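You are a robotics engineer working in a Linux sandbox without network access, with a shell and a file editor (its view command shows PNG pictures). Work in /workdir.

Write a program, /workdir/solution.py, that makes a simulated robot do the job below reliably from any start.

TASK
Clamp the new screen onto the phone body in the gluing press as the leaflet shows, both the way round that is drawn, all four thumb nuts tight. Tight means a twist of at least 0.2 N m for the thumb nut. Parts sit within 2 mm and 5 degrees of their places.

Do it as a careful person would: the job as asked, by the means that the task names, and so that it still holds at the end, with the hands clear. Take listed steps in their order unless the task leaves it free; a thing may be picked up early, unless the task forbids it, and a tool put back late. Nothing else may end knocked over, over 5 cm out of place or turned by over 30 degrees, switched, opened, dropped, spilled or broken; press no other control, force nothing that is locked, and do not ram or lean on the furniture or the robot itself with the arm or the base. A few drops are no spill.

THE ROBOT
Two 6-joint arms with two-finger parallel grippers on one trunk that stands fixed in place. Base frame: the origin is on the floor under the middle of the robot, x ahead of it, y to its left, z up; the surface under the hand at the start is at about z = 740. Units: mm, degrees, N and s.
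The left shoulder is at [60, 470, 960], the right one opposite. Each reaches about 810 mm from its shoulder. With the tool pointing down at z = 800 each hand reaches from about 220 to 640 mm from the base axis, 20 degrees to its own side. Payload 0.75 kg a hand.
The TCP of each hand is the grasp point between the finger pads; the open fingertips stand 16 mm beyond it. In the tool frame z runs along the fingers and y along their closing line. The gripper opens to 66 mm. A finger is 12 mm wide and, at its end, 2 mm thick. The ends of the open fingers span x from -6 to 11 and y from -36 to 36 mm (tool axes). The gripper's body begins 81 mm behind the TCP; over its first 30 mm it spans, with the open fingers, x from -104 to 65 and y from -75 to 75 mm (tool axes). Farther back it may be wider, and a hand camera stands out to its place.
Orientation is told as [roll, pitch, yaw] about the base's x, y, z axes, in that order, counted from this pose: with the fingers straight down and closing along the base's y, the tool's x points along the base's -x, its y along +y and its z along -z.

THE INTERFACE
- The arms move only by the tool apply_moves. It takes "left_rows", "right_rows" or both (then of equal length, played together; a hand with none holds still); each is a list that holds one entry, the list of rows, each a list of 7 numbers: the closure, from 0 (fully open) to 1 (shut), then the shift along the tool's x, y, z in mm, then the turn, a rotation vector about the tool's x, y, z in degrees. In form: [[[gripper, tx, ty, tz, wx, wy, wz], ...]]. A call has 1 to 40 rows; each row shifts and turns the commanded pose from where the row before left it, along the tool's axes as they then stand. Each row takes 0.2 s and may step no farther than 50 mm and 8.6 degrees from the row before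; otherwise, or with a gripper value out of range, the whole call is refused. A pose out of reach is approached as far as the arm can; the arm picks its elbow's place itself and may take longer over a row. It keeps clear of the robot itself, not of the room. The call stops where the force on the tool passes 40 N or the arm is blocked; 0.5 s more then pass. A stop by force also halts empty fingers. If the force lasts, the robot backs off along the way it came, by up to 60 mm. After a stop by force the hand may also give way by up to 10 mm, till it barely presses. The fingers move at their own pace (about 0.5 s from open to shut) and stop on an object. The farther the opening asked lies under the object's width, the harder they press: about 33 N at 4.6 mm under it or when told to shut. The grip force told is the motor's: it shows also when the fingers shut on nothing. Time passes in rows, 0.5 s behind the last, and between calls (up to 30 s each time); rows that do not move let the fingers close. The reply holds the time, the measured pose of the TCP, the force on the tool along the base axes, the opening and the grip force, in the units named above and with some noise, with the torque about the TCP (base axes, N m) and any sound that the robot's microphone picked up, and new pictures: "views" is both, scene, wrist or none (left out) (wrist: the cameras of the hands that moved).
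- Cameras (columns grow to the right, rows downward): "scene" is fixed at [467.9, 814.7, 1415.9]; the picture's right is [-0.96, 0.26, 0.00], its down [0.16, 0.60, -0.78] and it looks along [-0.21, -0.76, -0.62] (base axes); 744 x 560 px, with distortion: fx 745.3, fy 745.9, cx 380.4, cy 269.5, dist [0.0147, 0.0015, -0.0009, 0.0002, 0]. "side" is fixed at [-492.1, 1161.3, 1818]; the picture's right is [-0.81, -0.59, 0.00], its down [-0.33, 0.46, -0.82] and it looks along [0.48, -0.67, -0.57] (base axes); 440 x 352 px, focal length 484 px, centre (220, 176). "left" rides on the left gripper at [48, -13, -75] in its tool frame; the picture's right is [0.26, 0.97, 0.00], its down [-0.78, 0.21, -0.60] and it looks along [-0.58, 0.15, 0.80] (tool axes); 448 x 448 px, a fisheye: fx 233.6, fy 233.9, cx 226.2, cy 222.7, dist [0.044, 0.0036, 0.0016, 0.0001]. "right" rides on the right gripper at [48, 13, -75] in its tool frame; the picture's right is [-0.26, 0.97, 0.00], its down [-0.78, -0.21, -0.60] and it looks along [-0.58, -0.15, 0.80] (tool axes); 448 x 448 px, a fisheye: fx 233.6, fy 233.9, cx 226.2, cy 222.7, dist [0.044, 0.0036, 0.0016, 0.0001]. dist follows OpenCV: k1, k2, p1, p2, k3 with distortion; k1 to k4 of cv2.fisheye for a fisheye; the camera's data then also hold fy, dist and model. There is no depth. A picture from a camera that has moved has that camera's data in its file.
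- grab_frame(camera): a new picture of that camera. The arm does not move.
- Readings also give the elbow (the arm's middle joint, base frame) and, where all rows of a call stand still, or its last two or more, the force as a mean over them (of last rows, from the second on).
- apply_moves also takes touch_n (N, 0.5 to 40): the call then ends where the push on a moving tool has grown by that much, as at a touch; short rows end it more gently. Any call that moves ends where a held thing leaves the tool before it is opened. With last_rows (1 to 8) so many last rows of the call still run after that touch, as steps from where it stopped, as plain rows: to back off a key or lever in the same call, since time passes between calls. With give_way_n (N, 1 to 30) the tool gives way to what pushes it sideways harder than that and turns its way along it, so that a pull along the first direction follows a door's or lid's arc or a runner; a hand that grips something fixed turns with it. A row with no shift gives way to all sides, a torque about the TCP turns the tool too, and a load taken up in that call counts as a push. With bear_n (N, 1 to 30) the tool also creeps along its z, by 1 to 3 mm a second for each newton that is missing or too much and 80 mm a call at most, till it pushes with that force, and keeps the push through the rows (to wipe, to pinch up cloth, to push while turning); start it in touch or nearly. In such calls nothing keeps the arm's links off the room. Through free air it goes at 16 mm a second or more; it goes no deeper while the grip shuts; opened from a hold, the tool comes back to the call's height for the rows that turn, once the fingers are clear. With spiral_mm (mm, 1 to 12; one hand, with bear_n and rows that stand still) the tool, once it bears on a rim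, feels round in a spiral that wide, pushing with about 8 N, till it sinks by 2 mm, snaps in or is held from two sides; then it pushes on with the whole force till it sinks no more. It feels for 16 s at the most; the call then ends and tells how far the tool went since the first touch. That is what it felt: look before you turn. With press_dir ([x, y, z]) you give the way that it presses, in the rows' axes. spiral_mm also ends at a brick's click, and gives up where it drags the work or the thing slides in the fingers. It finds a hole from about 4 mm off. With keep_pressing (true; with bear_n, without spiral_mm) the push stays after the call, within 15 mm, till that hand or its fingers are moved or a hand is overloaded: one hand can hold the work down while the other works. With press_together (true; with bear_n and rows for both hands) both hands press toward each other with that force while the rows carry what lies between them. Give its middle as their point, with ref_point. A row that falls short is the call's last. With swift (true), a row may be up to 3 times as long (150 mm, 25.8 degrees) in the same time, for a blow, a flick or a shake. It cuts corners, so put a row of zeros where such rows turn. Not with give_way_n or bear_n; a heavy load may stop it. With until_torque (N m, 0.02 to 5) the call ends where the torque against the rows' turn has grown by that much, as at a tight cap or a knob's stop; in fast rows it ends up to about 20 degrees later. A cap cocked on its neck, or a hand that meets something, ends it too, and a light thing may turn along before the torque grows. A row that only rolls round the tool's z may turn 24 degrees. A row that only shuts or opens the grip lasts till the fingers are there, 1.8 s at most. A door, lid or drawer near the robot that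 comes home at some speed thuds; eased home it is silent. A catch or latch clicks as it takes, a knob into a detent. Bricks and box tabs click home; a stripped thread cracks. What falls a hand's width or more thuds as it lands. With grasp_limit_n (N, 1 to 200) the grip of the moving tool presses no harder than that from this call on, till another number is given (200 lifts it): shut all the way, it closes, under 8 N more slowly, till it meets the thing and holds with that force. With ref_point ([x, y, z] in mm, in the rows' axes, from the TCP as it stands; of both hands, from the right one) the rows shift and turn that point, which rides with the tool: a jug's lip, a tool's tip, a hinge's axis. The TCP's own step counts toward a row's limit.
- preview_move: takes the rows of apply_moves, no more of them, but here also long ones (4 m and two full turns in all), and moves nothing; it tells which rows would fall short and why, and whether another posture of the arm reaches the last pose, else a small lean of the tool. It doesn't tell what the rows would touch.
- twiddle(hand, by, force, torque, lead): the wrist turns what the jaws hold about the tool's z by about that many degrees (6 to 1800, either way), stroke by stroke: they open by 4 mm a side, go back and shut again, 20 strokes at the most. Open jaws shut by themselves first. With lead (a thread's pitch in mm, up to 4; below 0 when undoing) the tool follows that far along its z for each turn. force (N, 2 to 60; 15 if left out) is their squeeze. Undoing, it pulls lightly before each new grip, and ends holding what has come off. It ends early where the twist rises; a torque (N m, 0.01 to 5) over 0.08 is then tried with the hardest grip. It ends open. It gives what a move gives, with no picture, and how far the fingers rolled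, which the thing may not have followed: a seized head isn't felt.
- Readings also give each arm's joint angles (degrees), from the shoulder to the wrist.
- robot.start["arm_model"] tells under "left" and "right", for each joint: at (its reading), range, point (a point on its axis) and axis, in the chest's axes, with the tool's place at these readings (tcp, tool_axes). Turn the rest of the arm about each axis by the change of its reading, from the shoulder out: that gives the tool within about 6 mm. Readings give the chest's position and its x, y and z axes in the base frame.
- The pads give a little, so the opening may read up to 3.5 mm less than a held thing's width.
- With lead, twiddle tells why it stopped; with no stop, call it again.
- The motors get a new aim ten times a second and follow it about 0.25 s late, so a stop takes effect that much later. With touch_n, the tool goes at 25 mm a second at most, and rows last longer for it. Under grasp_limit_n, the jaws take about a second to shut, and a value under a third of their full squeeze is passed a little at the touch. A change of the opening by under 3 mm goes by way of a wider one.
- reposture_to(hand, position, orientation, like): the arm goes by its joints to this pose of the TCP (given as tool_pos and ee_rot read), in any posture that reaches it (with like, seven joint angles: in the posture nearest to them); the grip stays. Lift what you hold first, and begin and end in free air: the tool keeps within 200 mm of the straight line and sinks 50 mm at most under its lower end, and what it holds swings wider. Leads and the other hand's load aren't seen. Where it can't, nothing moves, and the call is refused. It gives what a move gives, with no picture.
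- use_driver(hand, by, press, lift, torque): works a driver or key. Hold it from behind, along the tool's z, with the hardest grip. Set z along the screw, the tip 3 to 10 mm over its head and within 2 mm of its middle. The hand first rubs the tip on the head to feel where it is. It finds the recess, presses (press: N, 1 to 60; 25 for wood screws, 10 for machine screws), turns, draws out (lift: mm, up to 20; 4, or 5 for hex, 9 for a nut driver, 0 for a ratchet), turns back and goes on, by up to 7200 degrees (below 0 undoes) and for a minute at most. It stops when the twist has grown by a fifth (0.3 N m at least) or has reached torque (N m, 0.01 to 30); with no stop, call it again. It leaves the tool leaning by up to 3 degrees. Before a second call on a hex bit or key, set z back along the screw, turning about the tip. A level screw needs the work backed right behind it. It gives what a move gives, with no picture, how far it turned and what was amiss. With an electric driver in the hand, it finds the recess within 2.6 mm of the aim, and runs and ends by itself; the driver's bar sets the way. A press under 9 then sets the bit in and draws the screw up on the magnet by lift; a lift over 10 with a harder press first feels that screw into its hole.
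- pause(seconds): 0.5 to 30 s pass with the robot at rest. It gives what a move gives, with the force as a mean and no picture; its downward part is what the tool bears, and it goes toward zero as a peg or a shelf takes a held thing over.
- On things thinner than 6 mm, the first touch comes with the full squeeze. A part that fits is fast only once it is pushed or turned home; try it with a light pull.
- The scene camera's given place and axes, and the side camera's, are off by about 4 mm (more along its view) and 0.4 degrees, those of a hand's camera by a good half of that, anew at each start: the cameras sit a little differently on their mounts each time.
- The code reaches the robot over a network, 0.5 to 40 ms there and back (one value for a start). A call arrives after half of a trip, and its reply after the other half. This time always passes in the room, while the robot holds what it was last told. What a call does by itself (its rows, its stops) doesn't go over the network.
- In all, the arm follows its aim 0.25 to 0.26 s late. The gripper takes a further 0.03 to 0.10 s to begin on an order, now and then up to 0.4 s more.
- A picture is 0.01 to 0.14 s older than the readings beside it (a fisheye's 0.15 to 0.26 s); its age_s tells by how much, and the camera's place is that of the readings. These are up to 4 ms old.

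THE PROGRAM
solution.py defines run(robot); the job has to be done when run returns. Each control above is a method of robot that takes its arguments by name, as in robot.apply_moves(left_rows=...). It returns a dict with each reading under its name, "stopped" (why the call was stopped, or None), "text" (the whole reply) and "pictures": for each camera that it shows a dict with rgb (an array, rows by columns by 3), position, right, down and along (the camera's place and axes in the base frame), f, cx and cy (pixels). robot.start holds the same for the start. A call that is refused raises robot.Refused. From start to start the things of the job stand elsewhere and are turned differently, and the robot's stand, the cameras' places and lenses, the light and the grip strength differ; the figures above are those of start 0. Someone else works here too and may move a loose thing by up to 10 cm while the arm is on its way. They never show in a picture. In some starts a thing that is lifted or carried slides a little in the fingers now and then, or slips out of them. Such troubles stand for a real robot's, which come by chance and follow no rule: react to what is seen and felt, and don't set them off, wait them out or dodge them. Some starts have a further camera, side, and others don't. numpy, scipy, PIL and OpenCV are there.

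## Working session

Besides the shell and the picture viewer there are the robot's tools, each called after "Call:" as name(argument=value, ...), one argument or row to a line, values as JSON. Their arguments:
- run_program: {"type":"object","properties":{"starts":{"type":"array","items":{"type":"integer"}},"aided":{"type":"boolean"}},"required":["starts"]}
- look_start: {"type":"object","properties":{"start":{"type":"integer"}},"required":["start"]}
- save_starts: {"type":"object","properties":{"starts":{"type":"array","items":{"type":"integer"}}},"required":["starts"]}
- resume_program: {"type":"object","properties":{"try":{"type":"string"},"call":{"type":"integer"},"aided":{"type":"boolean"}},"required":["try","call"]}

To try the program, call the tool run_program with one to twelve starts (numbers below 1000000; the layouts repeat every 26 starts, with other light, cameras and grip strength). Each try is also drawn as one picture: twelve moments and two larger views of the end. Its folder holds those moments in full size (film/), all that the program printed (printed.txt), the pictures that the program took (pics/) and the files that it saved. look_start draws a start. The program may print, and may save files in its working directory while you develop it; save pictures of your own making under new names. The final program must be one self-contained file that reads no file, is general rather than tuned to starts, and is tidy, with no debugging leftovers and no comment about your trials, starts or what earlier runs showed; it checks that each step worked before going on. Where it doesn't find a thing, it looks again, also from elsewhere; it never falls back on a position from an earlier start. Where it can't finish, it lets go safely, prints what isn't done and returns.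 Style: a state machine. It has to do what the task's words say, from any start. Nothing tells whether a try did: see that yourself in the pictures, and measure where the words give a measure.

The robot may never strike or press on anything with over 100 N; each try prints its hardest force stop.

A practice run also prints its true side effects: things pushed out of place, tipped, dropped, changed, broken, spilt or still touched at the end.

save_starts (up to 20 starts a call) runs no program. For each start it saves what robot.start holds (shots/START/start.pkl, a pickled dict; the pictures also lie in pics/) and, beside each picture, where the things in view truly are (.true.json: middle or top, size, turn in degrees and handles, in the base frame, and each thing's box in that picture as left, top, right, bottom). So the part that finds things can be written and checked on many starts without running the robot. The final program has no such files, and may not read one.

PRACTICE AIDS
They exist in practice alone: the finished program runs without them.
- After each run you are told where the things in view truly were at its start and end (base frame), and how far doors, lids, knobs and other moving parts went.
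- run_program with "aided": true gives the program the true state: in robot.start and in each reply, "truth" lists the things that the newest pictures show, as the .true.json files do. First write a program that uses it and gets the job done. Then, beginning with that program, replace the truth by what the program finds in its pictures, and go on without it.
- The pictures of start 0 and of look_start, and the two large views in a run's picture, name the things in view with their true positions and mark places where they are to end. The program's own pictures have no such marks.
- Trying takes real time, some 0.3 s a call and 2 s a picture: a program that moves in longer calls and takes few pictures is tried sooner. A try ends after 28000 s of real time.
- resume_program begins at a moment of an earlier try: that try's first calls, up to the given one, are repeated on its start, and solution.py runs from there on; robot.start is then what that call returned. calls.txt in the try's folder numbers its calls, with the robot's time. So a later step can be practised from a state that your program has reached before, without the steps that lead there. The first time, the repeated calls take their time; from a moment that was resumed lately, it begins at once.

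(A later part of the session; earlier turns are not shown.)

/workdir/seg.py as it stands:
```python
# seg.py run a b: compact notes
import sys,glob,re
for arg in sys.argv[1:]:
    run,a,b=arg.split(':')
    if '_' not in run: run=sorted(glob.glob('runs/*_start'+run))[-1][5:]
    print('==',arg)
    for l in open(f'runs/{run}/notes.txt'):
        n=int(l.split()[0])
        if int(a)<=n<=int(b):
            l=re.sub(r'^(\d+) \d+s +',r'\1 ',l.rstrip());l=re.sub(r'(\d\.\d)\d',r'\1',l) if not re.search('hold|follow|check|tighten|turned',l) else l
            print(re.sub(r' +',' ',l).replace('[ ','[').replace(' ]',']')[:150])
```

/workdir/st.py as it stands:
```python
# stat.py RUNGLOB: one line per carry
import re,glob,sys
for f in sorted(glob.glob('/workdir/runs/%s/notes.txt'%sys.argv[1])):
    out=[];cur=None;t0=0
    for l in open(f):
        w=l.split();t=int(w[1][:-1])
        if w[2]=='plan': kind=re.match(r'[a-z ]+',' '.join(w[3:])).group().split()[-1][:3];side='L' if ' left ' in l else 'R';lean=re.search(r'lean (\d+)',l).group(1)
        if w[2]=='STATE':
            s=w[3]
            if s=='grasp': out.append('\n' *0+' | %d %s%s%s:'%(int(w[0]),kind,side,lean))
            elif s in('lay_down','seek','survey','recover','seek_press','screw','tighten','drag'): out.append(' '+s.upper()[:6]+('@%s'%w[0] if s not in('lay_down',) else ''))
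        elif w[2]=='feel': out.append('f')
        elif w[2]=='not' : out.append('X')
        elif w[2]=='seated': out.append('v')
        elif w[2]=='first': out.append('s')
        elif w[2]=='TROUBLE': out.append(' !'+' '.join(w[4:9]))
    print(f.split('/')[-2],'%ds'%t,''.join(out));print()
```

Call:
run_program(
  starts=[92,88,93,96,78,79,84,74,75,76,77,72],
)

```text
start 92: the program ran to its end; ended at 1937 s after 1350 calls; force stops 0; side effects: none; picture: runs/026_start92/film.png
truly, at the start (base frame, mm): press base middle [566.0, 7.0, 767.0], turned -88.0 degrees; corner block middle [403.0, -134.0, 753.0], turned -55.0 degrees; nylon washer middle [381.0, -212.0, 755.0], turned -90.0 degrees; corner block middle [685.0, -308.0, 748.0], turned 19.0 degrees; nylon washer middle [447.0, -212.0, 755.0], turned -90.0 degrees; corner block middle [507.0, -259.0, 753.0], turned -141.0 degrees; nylon washer middle [513.0, -212.0, 755.0], turned -90.0 degrees; corner block middle [580.0, -148.0, 753.0], turned 180.0 degrees; nylon washer middle [579.0, -212.0, 755.0], turned -90.0 degrees; silicone pad middle [396.0, 277.0, 755.0], turned 1.0 degrees; silicone pad middle [550.0, 279.0, 755.0], turned 1.0 degrees; phone body middle [550.0, 189.0, 757.0], turned -179.0 degrees; new screen middle [396.0, 187.0, 754.0], turned -179.0 degrees; pressure plate middle [424.0, 32.0, 756.0], turned -91.0 degrees; thumb nut middle [454.0, -138.0, 752.0], turned 163.0 degrees; thumb nut middle [415.0, -290.0, 747.0], turned 139.0 degrees
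truly, at the end (base frame, mm): press base middle [551.0, 9.0, 767.0], turned -95.0 degrees; corner block middle [585.0, 68.0, 762.0], turned -5.0 degrees; nylon washer middle [594.0, 97.0, 785.0], turned -63.0 degrees; corner block middle [529.0, 73.0, 762.0], turned 84.0 degrees; nylon washer middle [527.0, 103.0, 785.0], turned -30.0 degrees; corner block middle [574.0, -56.0, 762.0], turned -96.0 degrees; nylon washer middle [508.0, -79.0, 785.0], turned -88.0 degrees; corner block middle [517.0, -50.0, 762.0], turned 175.0 degrees; nylon washer middle [576.0, -86.0, 785.0], turned -88.0 degrees; silicone pad middle [552.0, 9.0, 756.0], turned 85.0 degrees; silicone pad middle [552.0, 9.0, 772.0], turned -95.0 degrees; phone body middle [551.0, 9.0, 763.0], turned -95.0 degrees; new screen middle [550.0, 8.0, 768.0], turned -95.0 degrees; pressure plate middle [552.0, 9.0, 791.0], turned -96.0 degrees; thumb nut middle [509.0, -80.0, 794.0], turned -134.0 degrees; thumb nut middle [526.0, 103.0, 794.0], turned -99.0 degrees
862 1259s TROUBLE the left arm was stopped: stopped in row 19 (left hand): the held thing left the tool; the commanded pose is now the measured one
cpu 63 s

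start 88: the program ran to its end; ended at 1586 s after 1106 calls; force stops 0; side effects: none; picture: runs/026_start88/film.png
truly, at the start (base frame, mm): press base middle [505.0, 15.0, 767.0], turned -90.0 degrees; corner block middle [406.0, -299.0, 748.0], turned 174.0 degrees; nylon washer middle [331.0, -212.0, 755.0], turned -90.0 degrees; corner block middle [298.0, -302.0, 748.0], turned -115.0 degrees; nylon washer middle [397.0, -212.0, 755.0], turned -90.0 degrees; corner block middle [661.0, -240.0, 748.0], turned 141.0 degrees; nylon washer middle [463.0, -212.0, 755.0], turned -90.0 degrees; corner block middle [502.0, -122.0, 753.0], turned 99.0 degrees; nylon washer middle [529.0, -212.0, 755.0], turned -90.0 degrees; silicone pad middle [354.0, 283.0, 755.0], turned -4.0 degrees; silicone pad middle [507.0, 273.0, 755.0], turned -4.0 degrees; phone body middle [501.0, 183.0, 757.0], turned 176.0 degrees; new screen middle [348.0, 194.0, 754.0], turned 176.0 degrees; pressure plate middle [336.0, 10.0, 756.0], turned -95.0 degrees; thumb nut middle [356.0, -289.0, 747.0], turned -93.0 degrees; thumb nut middle [721.0, -242.0, 747.0], turned -172.0 degrees
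truly, at the end (base frame, mm): press base middle [499.0, 16.0, 767.0], turned -90.0 degrees; corner block middle [528.0, -47.0, 762.0], turned -90.0 degrees; nylon washer middle [465.0, 108.0, 785.0], turned -69.0 degrees; corner block middle [471.0, -47.0, 762.0], turned -180.0 degrees; corner block middle [527.0, 78.0, 762.0], turned 0.0 degrees; corner block middle [471.0, 78.0, 762.0], turned 90.0 degrees; silicone pad middle [499.0, 15.0, 756.0], turned 91.0 degrees; silicone pad middle [500.0, 17.0, 772.0], turned -90.0 degrees; phone body middle [500.0, 15.0, 763.0], turned -90.0 degrees; new screen middle [498.0, 16.0, 768.0], turned -90.0 degrees; pressure plate middle [500.0, 17.0, 791.0], turned -90.0 degrees; thumb nut middle [465.0, -76.0, 794.0], turned 93.0 degrees; thumb nut middle [465.0, 108.0, 794.0], turned 57.0 degrees; thumb nut middle [533.0, -76.0, 794.0], turned 76.0 degrees; thumb nut middle [533.0, 108.0, 794.0], turned 178.0 degrees; loudspeaker middle [319.0, 545.0, 755.0], turned -87.0 degrees
cpu 62 s

start 93: the program ran to its end; ended at 1515 s after 838 calls; force stops 0; side effects: none; picture: runs/026_start93/film.png
truly, at the start (base frame, mm): press base middle [500.0, -23.0, 767.0], turned -88.0 degrees; corner block middle [372.0, -195.0, 753.0], turned -18.0 degrees; nylon washer middle [331.0, -262.0, 755.0], turned -90.0 degrees; corner block middle [384.0, -301.0, 753.0], turned -97.0 degrees; nylon washer middle [397.0, -262.0, 755.0], turned -90.0 degrees; corner block middle [449.0, -213.0, 753.0], turned 56.0 degrees; nylon washer middle [463.0, -262.0, 755.0], turned -90.0 degrees; corner block middle [542.0, -177.0, 753.0], turned -102.0 degrees; nylon washer middle [529.0, -262.0, 755.0],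 turned -90.0 degrees; silicone pad middle [366.0, 234.0, 755.0], turned -1.0 degrees; silicone pad middle [520.0, 233.0, 755.0], turned -1.0 degrees; phone body middle [519.0, 143.0, 757.0], turned 179.0 degrees; new screen middle [365.0, 144.0, 754.0], turned 179.0 degrees; pressure plate middle [342.0, -38.0, 756.0], turned -92.0 degrees; thumb nut middle [646.0, -326.0, 747.0], turned -1.0 degrees; thumb nut middle [305.0, -203.0, 752.0], turned 169.0 degrees
truly, at the end (base frame, mm): press base middle [494.0, -25.0, 767.0], turned -89.0 degrees; corner block middle [465.0, 37.0, 762.0], turned 91.0 degrees; nylon washer middle [527.0, 67.0, 785.0], turned -23.0 degrees; corner block middle [521.0, 37.0, 762.0], turned 1.0 degrees; nylon washer middle [461.0, -117.0, 785.0], turned -66.0 degrees; corner block middle [466.0, -88.0, 762.0], turned -179.0 degrees; nylon washer middle [529.0, -116.0, 785.0], turned -81.0 degrees; corner block middle [523.0, -87.0, 762.0], turned -89.0 degrees; nylon washer middle [459.0, 66.0, 785.0], turned -7.0 degrees; silicone pad middle [494.0, -25.0, 756.0], turned 91.0 degrees; silicone pad middle [493.0, -25.0, 772.0], turned -89.0 degrees; phone body middle [493.0, -25.0, 763.0], turned -89.0 degrees; new screen middle [494.0, -26.0, 768.0], turned -89.0 degrees; pressure plate middle [493.0, -25.0, 791.0], turned -89.0 degrees; thumb nut middle [529.0, -117.0, 794.0], turned 126.0 degrees; thumb nut middle [459.0, 66.0, 794.0], turned -50.0 degrees
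132 208s TROUBLE the silicone pad is not where it was
218 327s TROUBLE the left arm was stopped: stopped in row 15 (left hand): the held thing left the tool; the commanded pose is now the measured one
223 338s TROUBLE the left arm was stopped: out of reach
336 574s TROUBLE the right arm was stopped: stopped in row 8 (right hand): the held thing left the tool; the commanded pose is now the measured one
644 1073s TROUBLE the thumb nut is not in the fingers
645 1074s TROUBLE the left arm was stopped: stopped in row 1 (left hand): the held thing left the tool; the commanded pose is now the measured one
658 1092s TROUBLE the left arm was stopped: stopped in row 12 (left hand): the held thing left the tool; the commanded pose is now the measured one
689 1154s TROUBLE the right arm was stopped: stopped in row 8 (right hand): the held thing left the tool; the commanded pose is now the measured one
Not done: 4 x thumb nut
cpu 149 s

start 96: the program ran to its end; ended at 1486 s after 958 calls; force stops 0; side effects: none; picture: runs/026_start96/film.png
truly, at the start (base frame, mm): press base middle [488.0, 20.0, 767.0], turned -88.0 degrees; corner block middle [313.0, -169.0, 753.0], turned 58.0 degrees; nylon washer middle [331.0, -212.0, 755.0], turned -90.0 degrees; corner block middle [396.0, -151.0, 753.0], turned 0.0 degrees; nylon washer middle [397.0, -212.0, 755.0], turned -90.0 degrees; corner block middle [453.0, -132.0, 753.0], turned -136.0 degrees; nylon washer middle [463.0, -212.0, 755.0], turned -90.0 degrees; corner block middle [531.0, -148.0, 753.0], turned -180.0 degrees; nylon washer middle [529.0, -212.0, 755.0], turned -90.0 degrees; silicone pad middle [342.0, 275.0, 755.0], turned 3.0 degrees; silicone pad middle [496.0, 283.0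, 755.0], turned 3.0 degrees; phone body middle [501.0, 193.0, 757.0], turned -177.0 degrees; new screen middle [347.0, 185.0, 754.0], turned -177.0 degrees; pressure plate middle [344.0, 22.0, 756.0], turned -99.0 degrees; thumb nut middle [379.0, -257.0, 752.0], turned 90.0 degrees; thumb nut middle [469.0, -265.0, 752.0], turned 71.0 degrees
truly, at the end (base frame, mm): press base middle [478.0, 18.0, 767.0], turned -89.0 degrees; corner block middle [505.0, 81.0, 762.0], turned 1.0 degrees; nylon washer middle [446.0, -75.0, 785.0], turned -129.0 degrees; corner block middle [507.0, -44.0, 762.0], turned -89.0 degrees; nylon washer middle [442.0, 110.0, 785.0], turned -40.0 degrees; corner block middle [448.0, 80.0, 762.0], turned 91.0 degrees; nylon washer middle [510.0, 111.0, 785.0], turned -26.0 degrees; corner block middle [451.0, -45.0, 762.0], turned -179.0 degrees; nylon washer middle [514.0, -73.0, 785.0], turned -66.0 degrees; silicone pad middle [478.0, 18.0, 756.0], turned 91.0 degrees; silicone pad middle [479.0, 17.0, 772.0], turned 91.0 degrees; phone body middle [477.0, 17.0, 763.0], turned -89.0 degrees; new screen middle [477.0, 19.0, 768.0], turned -89.0 degrees; pressure plate middle [477.0, 19.0, 791.0], turned -89.0 degrees; thumb nut middle [446.0, -75.0, 794.0], turned -85.0 degrees; thumb nut middle [442.0, 109.0, 794.0], turned -78.0 degrees
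532 786s TROUBLE the left arm was stopped: out of reach
cpu 72 s

start 78: the program ran to its end; ended at 1529 s after 1008 calls; force stops 0; side effects: none; picture: runs/026_start78/film.png
truly, at the start (base frame, mm): press base middle [470.0, 66.0, 767.0], turned -87.0 degrees; corner block middle [552.0, -234.0, 748.0], turned -60.0 degrees; nylon washer middle [281.0, -162.0, 755.0], turned -90.0 degrees; corner block middle [430.0, -111.0, 753.0], turned -127.0 degrees; nylon washer middle [347.0, -162.0, 755.0], turned -90.0 degrees; corner block middle [273.0, -104.0, 753.0], turned -167.0 degrees; nylon washer middle [413.0, -162.0, 755.0], turned -90.0 degrees; corner block middle [370.0, -69.0, 752.0], turned 93.0 degrees; nylon washer middle [479.0, -162.0, 755.0], turned -90.0 degrees; silicone pad middle [287.0, 328.0, 755.0], turned 3.0 degrees; silicone pad middle [441.0, 335.0, 755.0], turned 3.0 degrees; phone body middle [445.0, 245.0, 757.0], turned -177.0 degrees; new screen middle [291.0, 238.0, 754.0], turned -177.0 degrees; pressure plate middle [288.0, 75.0, 756.0], turned -78.0 degrees; thumb nut middle [471.0, -260.0, 747.0], turned -70.0 degrees; thumb nut middle [432.0, -209.0, 752.0], turned 49.0 degrees
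truly, at the end (base frame, mm): press base middle [460.0, 67.0, 767.0], turned -87.0 degrees; corner block middle [491.0, 6.0, 762.0], turned -88.0 degrees; nylon washer middle [489.0, 161.0, 785.0], turned -22.0 degrees; corner block middle [434.0, 4.0, 762.0], turned -177.0 degrees; nylon washer middle [421.0, 158.0, 785.0], turned -20.0 degrees; corner block middle [485.0, 131.0, 762.0], turned 3.0 degrees; nylon washer middle [430.0, -26.0, 785.0], turned -69.0 degrees; corner block middle [428.0, 128.0, 762.0], turned 93.0 degrees; nylon washer middle [497.0, -22.0, 785.0], turned -64.0 degrees; silicone pad middle [460.0, 67.0, 772.0], turned -87.0 degrees; silicone pad middle [460.0, 67.0, 756.0], turned 93.0 degrees; phone body middle [460.0, 67.0, 763.0], turned -87.0 degrees; new screen middle [460.0, 68.0, 768.0], turned -87.0 degrees; pressure plate middle [460.0, 68.0, 791.0], turned -87.0 degrees; thumb nut middle [421.0, 157.0, 794.0], turned 124.0 degrees; thumb nut middle [489.0, 161.0, 794.0], turned -120.0 degrees
350 522s TROUBLE the fingers missed the washer
cpu 63 s

start 79: the program ran to its end; ended at 1622 s after 1157 calls; force stops 0; side effects: none; picture: runs/026_start79/film.png
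truly, at the start (base frame, mm): press base middle [492.0, 5.0, 767.0], turned -92.0 degrees; corner block middle [473.0, -303.0, 748.0], turned -109.0 degrees; nylon washer middle [331.0, -212.0, 755.0], turned -90.0 degrees; corner block middle [546.0, -289.0, 748.0], turned -149.0 degrees; nylon washer middle [397.0, -212.0, 755.0], turned -90.0 degrees; corner block middle [394.0, -253.0, 753.0], turned -108.0 degrees; nylon washer middle [463.0, -212.0, 755.0], turned -90.0 degrees; corner block middle [640.0, -278.0, 748.0], turned 129.0 degrees; nylon washer middle [529.0, -212.0, 755.0], turned -90.0 degrees; silicone pad middle [357.0, 284.0, 755.0], turned 0.0 degrees; silicone pad middle [511.0, 284.0, 755.0], turned 0.0 degrees; phone body middle [511.0, 194.0, 757.0], turned 180.0 degrees; new screen middle [357.0, 194.0, 754.0], turned 180.0 degrees; pressure plate middle [330.0, 0.0, 756.0], turned -85.0 degrees; thumb nut middle [306.0, -304.0, 747.0], turned -117.0 degrees; thumb nut middle [318.0, -256.0, 752.0], turned -178.0 degrees
truly, at the end (base frame, mm): press base middle [486.0, 5.0, 767.0], turned -91.0 degrees; corner block middle [515.0, 67.0, 762.0], turned 0.0 degrees; nylon washer middle [451.0, -86.0, 785.0], turned -118.0 degrees; corner block middle [457.0, -57.0, 762.0], turned 180.0 degrees; nylon washer middle [521.0, 97.0, 785.0], turned -25.0 degrees; corner block middle [514.0, -57.0, 762.0], turned -91.0 degrees; nylon washer middle [453.0, 98.0, 785.0], turned -22.0 degrees; corner block middle [458.0, 68.0, 762.0], turned 89.0 degrees; nylon washer middle [519.0, -86.0, 785.0], turned -70.0 degrees; silicone pad middle [486.0, 5.0, 756.0], turned 90.0 degrees; silicone pad middle [486.0, 6.0, 772.0], turned 89.0 degrees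; phone body middle [485.0, 5.0, 763.0], turned -90.0 degrees; new screen middle [486.0, 5.0, 768.0], turned -90.0 degrees; pressure plate middle [486.0, 6.0, 791.0], turned -91.0 degrees; thumb nut middle [453.0, 98.0, 794.0], turned 50.0 degrees; thumb nut middle [521.0, 97.0, 794.0], turned -32.0 degrees
619 833s TROUBLE the left arm was stopped: stopped in row 1 (left hand): the held thing left the tool; the commanded pose is now the measured one
cpu 69 s

start 84: the program ran to its end; ended at 1377 s after 915 calls; force stops 0; side effects: none; picture: runs/026_start84/film.png
truly, at the start (base frame, mm): press base middle [464.0, -35.0, 767.0], turned -87.0 degrees; corner block middle [440.0, -316.0, 753.0], turned -49.0 degrees; nylon washer middle [284.0, -256.0, 755.0], turned -93.0 degrees; corner block middle [588.0, -326.0, 748.0], turned -67.0 degrees; nylon washer middle [350.0, -259.0, 755.0], turned -93.0 degrees; corner block middle [421.0, -223.0, 753.0], turned -82.0 degrees; nylon washer middle [416.0, -262.0, 755.0], turned -93.0 degrees; corner block middle [343.0, -186.0, 753.0], turned 161.0 degrees; nylon washer middle [482.0, -265.0, 755.0], turned -93.0 degrees; silicone pad middle [315.0, 215.0, 755.0], turned 3.0 degrees; silicone pad middle [468.0, 223.0, 755.0], turned 3.0 degrees; phone body middle [473.0, 133.0, 757.0], turned -177.0 degrees; new screen middle [319.0, 126.0, 754.0], turned -177.0 degrees; pressure plate middle [287.0, -38.0, 756.0], turned -92.0 degrees; thumb nut middle [371.0, -316.0, 752.0], turned -33.0 degrees; thumb nut middle [497.0, -327.0, 752.0], turned -154.0 degrees
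truly, at the end (base frame, mm): press base middle [457.0, -37.0, 767.0], turned -85.0 degrees; corner block middle [424.0, 23.0, 762.0], turned 94.0 degrees; nylon washer middle [499.0, -126.0, 785.0], turned -81.0 degrees; corner block middle [480.0, 27.0, 762.0], turned 5.0 degrees; corner block middle [490.0, -97.0, 762.0], turned -85.0 degrees; nylon washer middle [431.0, -132.0, 785.0], turned -64.0 degrees; corner block middle [434.0, -102.0, 762.0], turned -175.0 degrees; nylon washer middle [416.0, 52.0, 785.0], turned -31.0 degrees; silicone pad middle [456.0, -38.0, 772.0], turned 95.0 degrees; silicone pad middle [458.0, -38.0, 756.0], turned -85.0 degrees; phone body middle [458.0, -38.0, 763.0], turned -86.0 degrees; new screen middle [458.0, -38.0, 768.0], turned -85.0 degrees; pressure plate middle [457.0, -38.0, 791.0], turned -85.0 degrees; thumb nut middle [498.0, -126.0, 794.0], turned 141.0 degrees; thumb nut middle [483.0, 57.0, 794.0], turned 26.0 degrees; thumb nut middle [416.0, 52.0, 794.0], turned -111.0 degrees
cpu 62 s

start 74: the program ran to its end; ended at 1564 s after 997 calls; force stops 0; side effects: none; picture: runs/026_start74/film.png
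truly, at the start (base frame, mm): press base middle [453.0, 64.0, 767.0], turned -76.0 degrees; corner block middle [280.0, -258.0, 748.0], turned -74.0 degrees; nylon washer middle [281.0, -162.0, 755.0], turned -90.0 degrees; corner block middle [638.0, -206.0, 748.0], turned -16.0 degrees; nylon washer middle [347.0, -162.0, 755.0], turned -90.0 degrees; corner block middle [441.0, -96.0, 753.0], turned 64.0 degrees; nylon washer middle [413.0, -162.0, 755.0], turned -90.0 degrees; corner block middle [565.0, -205.0, 748.0], turned 125.0 degrees; nylon washer middle [479.0, -162.0, 755.0], turned -90.0 degrees; silicone pad middle [284.0, 324.0, 755.0], turned 3.0 degrees; silicone pad middle [438.0, 332.0, 755.0], turned 3.0 degrees; phone body middle [443.0, 242.0, 757.0], turned -177.0 degrees; new screen middle [289.0, 234.0, 754.0], turned -177.0 degrees; pressure plate middle [296.0, 51.0, 756.0], turned -88.0 degrees; thumb nut middle [262.0, -109.0, 752.0], turned 39.0 degrees; thumb nut middle [454.0, -248.0, 747.0], turned 20.0 degrees
truly, at the end (base frame, mm): press base middle [441.0, 62.0, 767.0], turned -78.0 degrees; corner block middle [426.0, -4.0, 762.0], turned -168.0 degrees; nylon washer middle [456.0, 159.0, 785.0], turned -17.0 degrees; corner block middle [456.0, 129.0, 762.0], turned 12.0 degrees; nylon washer middle [388.0, 145.0, 785.0], turned -72.0 degrees; corner block middle [482.0, 7.0, 762.0], turned -77.0 degrees; nylon washer middle [428.0, -35.0, 785.0], turned -66.0 degrees; corner block middle [401.0, 118.0, 762.0], turned 102.0 degrees; nylon washer middle [494.0, -20.0, 785.0], turned -84.0 degrees; silicone pad middle [442.0, 63.0, 772.0], turned -78.0 degrees; silicone pad middle [441.0, 62.0, 756.0], turned -78.0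 degrees; phone body middle [441.0, 62.0, 763.0], turned -78.0 degrees; new screen middle [441.0, 62.0, 768.0], turned -78.0 degrees; pressure plate middle [441.0, 61.0, 791.0], turned 102.0 degrees; thumb nut middle [389.0, 145.0, 794.0], turned -113.0 degrees; thumb nut middle [427.0, -35.0, 794.0], turned -169.0 degrees
288 434s TROUBLE the left arm was stopped: stopped in row 8 (left hand): the held thing left the tool; the commanded pose is now the measured one
596 949s TROUBLE the thumb nut is not where it was
cpu 79 s

start 75: the program ran to its end; ended at 1447 s after 969 calls; force stops 0; side effects: none; picture: runs/026_start75/film.png
truly, at the start (base frame, mm): press base middle [493.0, 121.0, 767.0], turned -98.0 degrees; corner block middle [304.0, -60.0, 753.0], turned -7.0 degrees; nylon washer middle [331.0, -112.0, 755.0], turned -90.0 degrees; corner block middle [375.0, -57.0, 753.0], turned -95.0 degrees; nylon washer middle [397.0, -112.0, 755.0], turned -90.0 degrees; corner block middle [564.0, -63.0, 753.0], turned 140.0 degrees; nylon washer middle [463.0, -112.0, 755.0], turned -90.0 degrees; corner block middle [360.0, -206.0, 748.0], turned -125.0 degrees; nylon washer middle [529.0, -112.0, 755.0], turned -90.0 degrees; silicone pad middle [358.0, 375.0, 755.0], turned 0.0 degrees; silicone pad middle [512.0, 375.0, 755.0], turned 0.0 degrees; phone body middle [512.0, 285.0, 757.0], turned -180.0 degrees; new screen middle [358.0, 285.0, 754.0], turned -180.0 degrees; pressure plate middle [339.0, 113.0, 756.0], turned -89.0 degrees; thumb nut middle [454.0, -205.0, 747.0], turned -8.0 degrees; thumb nut middle [587.0, -123.0, 747.0], turned -82.0 degrees
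truly, at the end (base frame, mm): press base middle [481.0, 121.0, 767.0], turned -98.0 degrees; corner block middle [518.0, 178.0, 762.0], turned -8.0 degrees; nylon washer middle [461.0, 216.0, 785.0], turned -35.0 degrees; corner block middle [501.0, 55.0, 762.0], turned -98.0 degrees; nylon washer middle [528.0, 207.0, 785.0], turned -44.0 degrees; corner block middle [444.0, 63.0, 762.0], turned 172.0 degrees; nylon washer middle [434.0, 35.0, 785.0], turned -78.0 degrees; corner block middle [462.0, 187.0, 762.0], turned 82.0 degrees; nylon washer middle [502.0, 24.0, 785.0], turned -63.0 degrees; silicone pad middle [481.0, 121.0, 772.0], turned -98.0 degrees; silicone pad middle [481.0, 121.0, 756.0], turned -98.0 degrees; phone body middle [482.0, 120.0, 763.0], turned -98.0 degrees; new screen middle [482.0, 121.0, 768.0], turned -98.0 degrees; pressure plate middle [480.0, 120.0, 791.0], turned -98.0 degrees; thumb nut middle [461.0, 217.0, 794.0], turned -56.0 degrees; thumb nut middle [435.0, 35.0, 794.0], turned -2.0 degrees
cpu 57 s

start 76: the program ran to its end; ended at 1431 s after 955 calls; force stops 0; side effects: none; picture: runs/026_start76/film.png
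truly, at the start (base frame, mm): press base middle [431.0, 117.0, 767.0], turned -90.0 degrees; corner block middle [269.0, -52.0, 753.0], turned 66.0 degrees; nylon washer middle [285.0, -119.0, 755.0], turned -90.0 degrees; corner block middle [272.0, -167.0, 753.0], turned 89.0 degrees; nylon washer middle [351.0, -120.0, 755.0], turned -90.0 degrees; corner block middle [346.0, -72.0, 753.0], turned 85.0 degrees; nylon washer middle [417.0, -120.0, 755.0], turned -90.0 degrees; corner block middle [459.0, -80.0, 753.0], turned -168.0 degrees; nylon washer middle [483.0, -120.0, 755.0], turned -90.0 degrees; silicone pad middle [305.0, 368.0, 755.0], turned 4.0 degrees; silicone pad middle [459.0, 379.0, 755.0], turned 4.0 degrees; phone body middle [465.0, 290.0, 757.0], turned -176.0 degrees; new screen middle [311.0, 279.0, 754.0], turned -176.0 degrees; pressure plate middle [270.0, 92.0, 756.0], turned -88.0 degrees; thumb nut middle [333.0, -188.0, 750.0], turned 153.0 degrees; thumb nut middle [659.0, -161.0, 747.0], turned 78.0 degrees
truly, at the end (base frame, mm): press base middle [424.0, 116.0, 767.0], turned -90.0 degrees; corner block middle [453.0, 55.0, 762.0], turned -90.0 degrees; nylon washer middle [389.0, 208.0, 785.0], turned -55.0 degrees; corner block middle [452.0, 179.0, 762.0], turned 0.0 degrees; nylon washer middle [457.0, 208.0, 785.0], turned -52.0 degrees; corner block middle [395.0, 179.0, 762.0], turned 90.0 degrees; nylon washer middle [390.0, 24.0, 785.0], turned -85.0 degrees; corner block middle [396.0, 54.0, 762.0], turned -178.0 degrees; nylon washer middle [458.0, 25.0, 785.0], turned -58.0 degrees; silicone pad middle [423.0, 117.0, 772.0], turned -89.0 degrees; silicone pad middle [425.0, 117.0, 756.0], turned -90.0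 degrees; phone body middle [423.0, 117.0, 763.0], turned -90.0 degrees; new screen middle [424.0, 117.0, 768.0], turned -90.0 degrees; pressure plate middle [423.0, 116.0, 791.0], turned -90.0 degrees; thumb nut middle [390.0, 24.0, 794.0], turned 30.0 degrees; thumb nut middle [457.0, 209.0, 794.0], turned 21.0 degrees
410 551s TROUBLE the fingers missed the washer
cpu 61 s

start 77: the program ran to its end; ended at 1449 s after 943 calls; force stops 0; side effects: none; picture: runs/026_start77/film.png
truly, at the start (base frame, mm): press base middle [478.0, 25.0, 767.0], turned -87.0 degrees; corner block middle [324.0, -299.0, 748.0], turned -109.0 degrees; nylon washer middle [324.0, -209.0, 755.0], turned -87.0 degrees; corner block middle [370.0, -137.0, 753.0], turned -25.0 degrees; nylon washer middle [390.0, -206.0, 755.0], turned -87.0 degrees; corner block middle [454.0, -142.0, 753.0], turned 93.0 degrees; nylon washer middle [455.0, -202.0, 755.0], turned -87.0 degrees; corner block middle [552.0, -137.0, 753.0], turned 116.0 degrees; nylon washer middle [521.0, -199.0, 755.0], turned -87.0 degrees; silicone pad middle [358.0, 275.0, 755.0], turned 0.0 degrees; silicone pad middle [512.0, 275.0, 755.0], turned 0.0 degrees; phone body middle [512.0, 185.0, 757.0], turned -180.0 degrees; new screen middle [358.0, 185.0, 754.0], turned -180.0 degrees; pressure plate middle [339.0, 25.0, 756.0], turned -83.0 degrees; thumb nut middle [514.0, -273.0, 747.0], turned 34.0 degrees; thumb nut middle [390.0, -307.0, 747.0], turned 92.0 degrees
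truly, at the end (base frame, mm): press base middle [471.0, 24.0, 767.0], turned -88.0 degrees; corner block middle [497.0, 87.0, 762.0], turned 2.0 degrees; nylon washer middle [434.0, 114.0, 785.0], turned -67.0 degrees; corner block middle [501.0, -37.0, 762.0], turned -88.0 degrees; nylon washer middle [502.0, 116.0, 785.0], turned -22.0 degrees; corner block middle [444.0, -39.0, 762.0], turned -178.0 degrees; nylon washer middle [439.0, -69.0, 785.0], turned -67.0 degrees; corner block middle [440.0, 85.0, 762.0], turned 92.0 degrees; nylon washer middle [507.0, -67.0, 785.0], turned -81.0 degrees; silicone pad middle [471.0, 24.0, 772.0], turned 92.0 degrees; silicone pad middle [472.0, 23.0, 756.0], turned -88.0 degrees; phone body middle [471.0, 24.0, 763.0], turned -89.0 degrees; new screen middle [470.0, 24.0, 768.0], turned -88.0 degrees; pressure plate middle [471.0, 23.0, 791.0], turned -89.0 degrees; thumb nut middle [434.0, 115.0, 794.0], turned -126.0 degrees; thumb nut middle [440.0, -69.0, 794.0], turned -84.0 degrees
cpu 59 s

start 72: the program ran to its end; ended at 1431 s after 915 calls; force stops 0; side effects: none; picture: runs/026_start72/film.png
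truly, at the start (base frame, mm): press base middle [492.0, -36.0, 767.0], turned -89.0 degrees; corner block middle [385.0, -311.0, 753.0], turned 172.0 degrees; nylon washer middle [331.0, -262.0, 755.0], turned -90.0 degrees; corner block middle [537.0, -354.0, 748.0], turned 163.0 degrees; nylon washer middle [397.0, -262.0, 755.0], turned -90.0 degrees; corner block middle [298.0, -183.0, 753.0], turned 0.0 degrees; nylon washer middle [463.0, -262.0, 755.0], turned -90.0 degrees; corner block middle [412.0, -185.0, 753.0], turned -93.0 degrees; nylon washer middle [529.0, -262.0, 755.0], turned -90.0 degrees; silicone pad middle [366.0, 225.0, 755.0], turned -3.0 degrees; silicone pad middle [520.0, 218.0, 755.0], turned -3.0 degrees; phone body middle [516.0, 128.0, 757.0], turned 177.0 degrees; new screen middle [362.0, 135.0, 754.0], turned 177.0 degrees; pressure plate middle [323.0, -34.0, 756.0], turned -91.0 degrees; thumb nut middle [336.0, -302.0, 752.0], turned -118.0 degrees; thumb nut middle [451.0, -349.0, 747.0], turned 44.0 degrees
truly, at the end (base frame, mm): press base middle [484.0, -37.0, 767.0], turned -87.0 degrees; corner block middle [452.0, 24.0, 762.0], turned 93.0 degrees; nylon washer middle [513.0, 57.0, 785.0], turned -64.0 degrees; corner block middle [459.0, -101.0, 762.0], turned -177.0 degrees; corner block middle [509.0, 27.0, 762.0], turned 2.0 degrees; corner block middle [516.0, -98.0, 762.0], turned -86.0 degrees; nylon washer middle [446.0, 53.0, 785.0], turned -30.0 degrees; silicone pad middle [484.0, -38.0, 772.0], turned 93.0 degrees; silicone pad middle [483.0, -37.0, 756.0], turned -87.0 degrees; phone body middle [484.0, -38.0, 763.0], turned -87.0 degrees; new screen middle [483.0, -36.0, 768.0], turned -87.0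 degrees; pressure plate middle [483.0, -36.0, 791.0], turned -87.0 degrees; thumb nut middle [455.0, -131.0, 794.0], turned 53.0 degrees; thumb nut middle [523.0, -127.0, 794.0], turned -127.0 degrees; thumb nut middle [445.0, 53.0, 794.0], turned -25.0 degrees; thumb nut middle [513.0, 57.0, 794.0], turned -168.0 degrees
126 211s TROUBLE the left arm was stopped: stopped in row 4 (left hand): the held thing left the tool; the commanded pose is now the measured one
131 224s TROUBLE the left arm was stopped: out of reach
cpu 76 s
```

```bash
cd /workdir; python st.py '026_start9[23]'; grep -E "stud|drawn|press now" runs/026_start92/notes.txt; python seg.py 93:625:720 | grep -vE " (lower:|aim) " | cut -c1-125
```

```text
026_start92 1933s  SURVEY@2 | 36 bloR21:v | 59 bloR27:v | 81 bloR21: LAY_DO | 100 bloL14:fv | 133 bloL33:fv | 157 padL39:fv | 178 bodL0: LAY_DO | 207 bodL33:fv | 231 scrL33:v | 250 padL33:XXXXXXv | 326 plaL39:v | 364 wasR7:fv | 391 wasR21:v | 411 wasR0: LAY_DO | 430 wasL21:v | 457 wasR0: LAY_DO | 482 wasL14:v | 508 nutR7:sv SCREW@532 | 628 nutR21:sv SCREW@651 | 797 nutR0: LAY_DO | 815 nutL21:sXsXsXsX !left arm was stopped: stopped RECOVE@862 SEEK@866 | 869 nutR0: LAY_DO | 887 nutL14:sv SCREW@906 | 970 nutL21:sXsv SCREW@1002 TIGHTE@1162 TIGHTE@1186 TIGHTE@1211 TIGHTE@1239 TIGHTE@1256 TIGHTE@1279 TIGHTE@1303 TIGHTE@1327

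026_start93 1511s  SURVEY@2 | 12 bloR0:Xv | 43 bloR7:fv | 68 bloR21:v | 90 bloR0: LAY_DO | 109 bloL14:v | 131 padL27: !silicone pad is not where RECOVE@132 | 135 padL27:v | 158 bodL0: LAY_DO | 188 bodL27:v | 208 scrL27: !left arm was stopped: stopped RECOVE@218 SEEK@222 !left arm was stopped: out RECOVE@223 SURVEY@226 | 262 scrR14:v | 290 padL21:XXXv | 327 plaR21: !right arm was stopped: stopped RECOVE@336 SEEK@340 | 342 plaR21:v | 362 wasR0: LAY_DO | 384 wasL21:v | 406 wasR0:v | 429 wasR7:v | 457 wasR27:v | 484 nutR7:sv SCREW@507 | 551 nutR7:sv SCREW@569 | 617 nutR0: LAY_DO | 636 nutL0: !thumb nut is not in RECOVE@644 !left arm was stopped: stopped RECOVE@645 SEEK@649 | 651 nutL0: !left arm was stopped: stopped RECOVE@658 SEEK@662 SEEK@667 SEEK@673 | 680 nutR0: LAY_DO !right arm was stopped: stopped RECOVE@689 SEEK@693 | 696 nutL14:sv SCREW@717 SEEK@769 SURVEY@774 SEEK@784 SEEK@789 SEEK@795 SURVEY@800 SEEK@810 SEEK@817 SURVEY@822 SEEK@832 SURVEY@837

17 48s    stud 7.10 [531.42  96.78 798.  ] [569.2    5.79 740.  ] -87.79
18 50s    drawn [516.83 102.43 798.22] [15.1, -12.5, -2.8]
22 56s    press now [561.26  12.05 740.01] -84.52
30 69s    stud 7.40 [535.51 -82.43 799.73] [561.91  12.47 740.  ] -84.44
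31 71s    drawn [520.29 -88.1  799.89] [13.3, 13.5, -2.6]
35 77s    press now [554.09   6.73 740.  ] -88.53
== 93:625:720
625 gripped 25.6 [-2.0 -0.3 0.3 -0.2 0.7 0.0]
626 hold thumb nut 0.67 34 [0.26 -0.03 0.56 0.07 -0.29 -0.01]
626 overhang -2.1
626 STATE lay_down
632 laid at [-0.8 -0.8 -0.0 -0.1 0.1 0.0]
634 plan thumb nut [339.0 35.7 739.4] left cost 0.7 lean 0 width 26 place [-92. -34.3]
634 STATE approach
636 found off by [-0.6 -1.0 -1.4] lean 0
636 plan thumb nut [338.4 34.6 737.9] left cost 0.7 lean 0 width 26 place [-92. -34.3]
636 STATE grasp
637 follow thumb nut 0.92 68 [0.44 0.5 0.04 -0.16 0.12 -0.02]
643 gripped 25.8 [-1.3 0.5 0.6 0.3 0.1 -0.1]
644 TROUBLE the thumb nut is not in the fingers
644 STATE recover
645 stopped stopped in row 1 (left hand): the held thing left the tool; the commanded pose is now the measured one
645 TROUBLE the left arm was stopped: stopped in row 1 (left hand): the held thing left the tool; the commanded pose is now t
645 STATE recover
649 STATE seek
650 follow press 0.70 146 [-1.81 0.43 -1.13 -0.25 -0.02 0.61]
650 STATE choose
650 plan thumb nut [340.2 38.6 741.] left cost 0.7 lean 0 width 26 place [-92. -34.3]
650 STATE approach
651 found off by [-0.0 -0.6 -2.2] lean 0
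651 plan thumb nut [340.2 38.0 738.7] left cost 0.7 lean 0 width 26 place [-92. -34.3]
651 STATE grasp
652 follow thumb nut 0.89 66 [0.02 0.46 -0.24 -0.14 -0.03 0.01]
656 gripped 25.6 [0.7 -0.9 0.4 -0.3 -0.0 -0.1]
657 hold thumb nut 0.98 49 [0.07 0.12 0.77 -0.06 -0.08 0.03]
657 overhang -1.9
657 STATE insert
658 stopped stopped in row 12 (left hand): the held thing left the tool; the commanded pose is now the measured one
658 TROUBLE the left arm was stopped: stopped in row 12 (left hand): the held thing left the tool; the commanded pose is now 
658 STATE recover
662 STATE seek
663 follow press 0.68 119 [-0.06 -1.01 -1.48 -0.28 0.04 0.25]
664 follow press 0.73 172 [0.1 0.98 0.12 0.17 0.04 0.03]
665 follow press 0.71 185 [-1.75 -0.38 -1.01 -0.18 0.18 0.21]
665 STATE choose
665 plan thumb nut [377.2 33.5 741.] right cost 9.0 lean 27 width 26 place [-92. -34.3]
665 STATE approach
667 STATE seek
668 follow press 0.64 181 [0.26 -0.26 -0.57 -0.24 -0.07 -0.11]
669 follow press 0.55 148 [-0.47 -0.44 -0.46 -0.11 -0.03 0.03]
670 follow press 0.56 211 [1.42 -0.71 -1.08 -0.19 -0.03 -0.21]
671 follow press 0.61 184 [-0.59 0.67 0.39 0.13 0.14 0.03]
671 STATE choose
671 plan thumb nut [376.5 30.6 741.] left cost 7.6 lean 33 width 26 place [-92. 34.3]
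671 STATE approach
673 STATE seek
674 follow press 0.74 151 [-0.18 0.18 -1. -0.11 0.05 0.02]
675 follow press 0.71 176 [-0.01 0.61 0. 0.09 -0.03 0.01]
676 follow press 0.73 215 [0.46 -0.42 -0.44 -0.1 -0.07 -0.04]
677 follow press 0.76 127 [-0.08 -0.48 -0.55 -0.1 0.07 0.04]
678 follow press 0.76 284 [-0.36 -0. -0.07 0.02 0.14 -0.01]
678 STATE choose
678 plan thumb nut [298.6 -206.7 741.] right cost 7.1 lean 0 width 26 spot [338.2 34.8]
678 STATE approach
680 found off by [0.7 3.8 1.1] lean 0
680 plan thumb nut [299.3 -202.9 742.1] right cost 7.1 lean 0 width 26 spot [338.2 34.8]
680 STATE grasp
681 follow thumb nut 0.88 65 [-0.01 -0.15 0.58 0.01 -0.03 0.01]
687 gripped 24.2 [1.7 1.8 0.8 0.5 -0.6 0.0]
688 hold thumb nut 0.88 42 [0.97 0.94 0.73 -0.48 0.47 0.01]
688 overhang -1.5
688 STATE lay_down
689 stopped stopped in row 8 (right hand): the held thing left the tool; the commanded pose is now the measured one
689 TROUBLE the right arm was stopped: stopped in row 8 (right hand): the held thing left the tool; the commanded pose is now
689 STATE recover
693 STATE seek
694 follow press 0.55 174 [-0.02 0.73 -1.46 -0.31 0.28 -0.31]
694 STATE choose
694 plan thumb nut [312.7 -110.7 741.] left cost 2.7 lean 14 width 26 place [-92. -34.3]
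694 STATE approach
696 found off by [0.2 2.1 -3.0] lean 0
696 plan thumb nut [313.0 -108.5 737.9] left cost 2.5 lean 14 width 26 place [-92. -34.3]
696 STATE grasp
697 follow thumb nut 0.78 58 [-0.01 0.54 -1.05 -0.28 -0.14 -0.05]
703 gripped 25.1 [-0.6 1.3 -0.4 0.2 0.0 0.1]
704 hold thumb nut 0.98 48 [0.25 -0.15 1.86 -0.18 -0.12 0.]
704 overhang -1.3
704 STATE insert
705 hold thumb nut 0.94 45 [-0.31 0.41 0.47 0.21 0.06 -0.02]
705 follow press 0.72 189 [0.46 -0.82 -0.73 -0.04 -0.51 -0.03]
706 hold thumb nut 0.94 45 [-0.12 0.15 0.16 0.18 0.08 -0.01]
706 follow press 0.69 158 [-0.3 -0.83 0.26 0.05 -0.15 -0.16]
712 first stroke 35 [0.2 1.0 1.5] 0.0
713 pulled up 5.1 23.9 17.1
714 seated [5.2 2.4 -6.9 0.4 0.6 -104.7]
717 STATE check
717 follow press 0.69 325 [3.36 -2.05 0.32 0.74 -0.22 1.3]
717 check thumb nut 0.84 62 [0.07 0.17 6.54 -0.26 -0.07 0.]
717 STATE choose
717 STATE screw
717 stroke of 44 left lean 0 [-92. -34.3]
719 follow press 0.50 101 [-1.69 -0.64 -1. -0.18 0.28 -0.2]
719 check thumb nut 0.81 60 [0.07 -0.25 6.78 -0.13 0.25 -0.]
```

View /workdir/runs/026_start93/film.png

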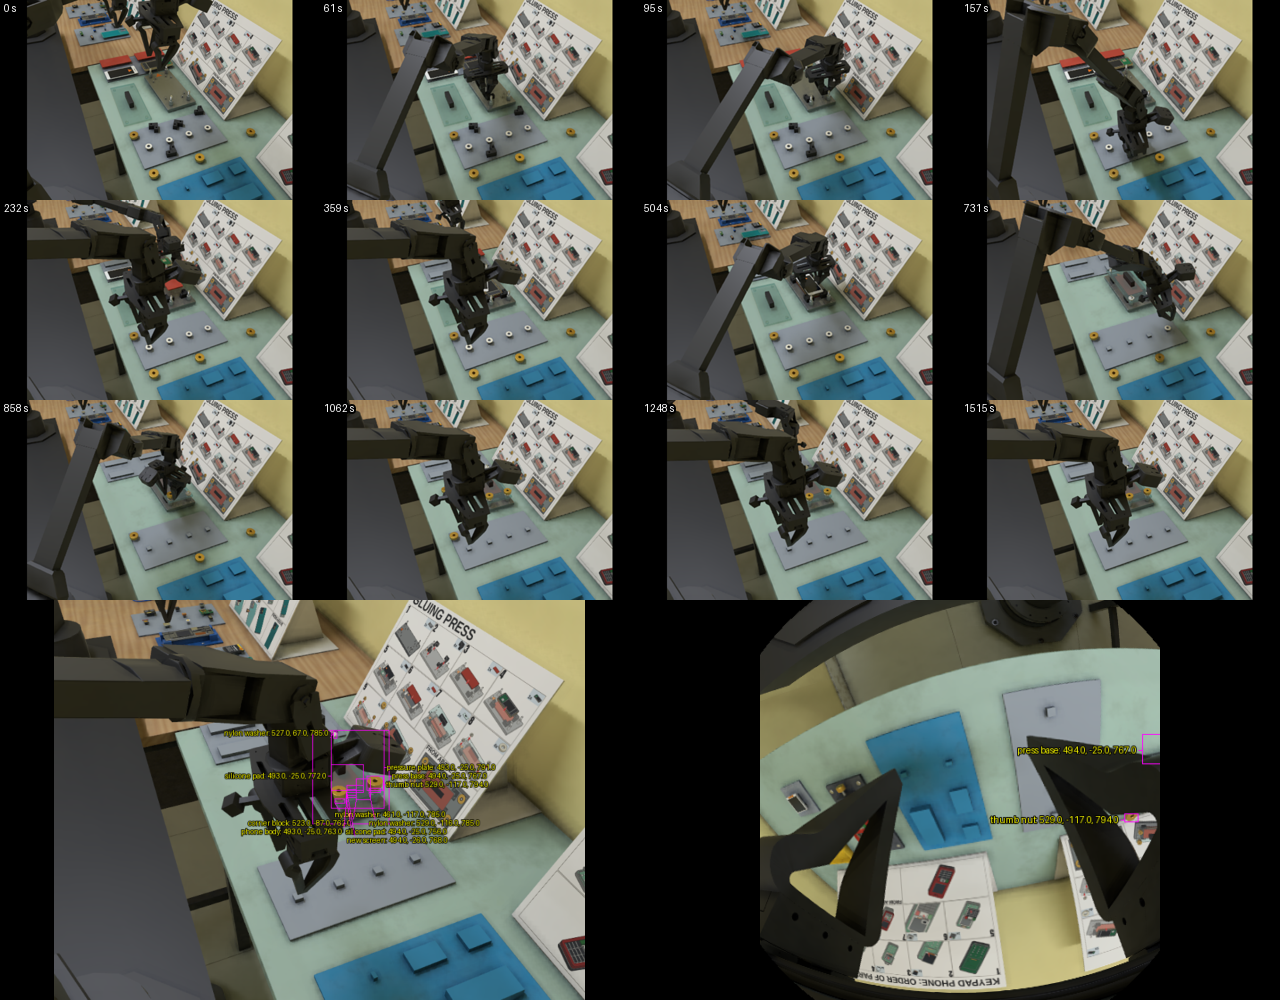

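```bash
cd /workdir && cat show2.py | head -30; python seg.py 93:765:840 | grep -E "STATE|plan|loose|found" | cut -c1-170; python show2.py 93:665 93:667 93:671 93:673 93:677 93:783
```

```text
# show2.py run:n[z] ...: pictures of several runs, smaller
exec(open('fw.py').read())
ims=[];C={}
for a in sys.argv[1:]:
    run,n=a.split(':');z='z' in n;nom='n' in n;n=int(n.strip('zn'))
    if '_' not in run: run=sorted(glob.glob('runs/*_start'+run))[-1][5:]
    if run not in C: C[run]=log(run),stream(f'runs/{run}/keep.pkl')
    L,K=C[run];o=unpack(L[n])
    for side,p in o['pictures'].items():
        if side not in HANDS: continue
        marks=[(*d['marks'],'%s %.2f %s'%(d['what'],d['share'],'%.2f'%d['extra'] if d['what']=='find' else '')) for t,k,d in K if k==n and t=='trace' and d['side']==side and not nom]
        im=overlay(p['rgb'],marks,2.5)[225:225+500,310:310+500].copy() if z else overlay(p['rgb'],marks,500/448)[:500,:500].copy()
        cv2.putText(im,a,(5,490),0,.7,(0,255,255),2);ims.append(im)
c=3 if len(ims)>4 or len(ims)==3 else 2 if len(ims)>1 else 1
while len(ims)%c: ims.append(ims[0]*0)
cv2.imwrite('v/s.png',np.vstack([np.hstack(ims[i:i+c]) for i in range(0,len(ims),c)]))
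767 STATE choose
767 plan thumb nut [375.2 32. 741.4] left cost 8.9 lean 33 width 26 place [-92. 34.3]
767 STATE approach
769 STATE seek
774 STATE choose
774 STATE survey
782 loose [('b nut', [371.0, 30.0, 744.0], 1.4)]
782 STATE choose
782 plan thumb nut [371.3 29.5 743.9] left cost 3.4 lean 14 width 26 place [-92. 34.3]
782 STATE approach
784 STATE seek
787 STATE choose
787 plan thumb nut [377.2 33.9 741.] right cost 15.2 lean 39 width 26 place [-92. 34.3]
787 STATE approach
789 STATE seek
793 STATE choose
793 plan thumb nut [376.8 31.1 741.] left cost 9.6 lean 33 width 26 place [-92. 34.3]
793 STATE approach
795 STATE seek
800 STATE choose
800 STATE survey
808 loose [('b nut', [370.0, 37.0, 753.0], 1.2)]
808 STATE choose
808 plan thumb nut [370.0 36.8 753.0] left cost 3.4 lean 14 width 26 place [-92. 34.3]
808 STATE approach
810 STATE seek
813 STATE choose
813 plan thumb nut [376.2 33.7 741.] right cost 16.0 lean 39 width 26 place [-92. 34.3]
813 STATE approach
815 found off by [-0.0 -1.8 -1.5] lean 25
815 plan thumb nut [376.2 31.8 739.4] left cost 3.3 lean 14 width 26 place [-92. 34.3]
815 STATE approach
817 STATE seek
822 STATE choose
822 STATE survey
830 loose [('b nut', [372.0, 29.0, 741.0], 1.5)]
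830 STATE choose
830 plan thumb nut [371.6 29.0 741.] left cost 10.7 lean 33 width 26 place [-92. 34.3]
830 STATE approach
832 STATE seek
837 STATE choose
837 STATE survey
837 STATE finish
```

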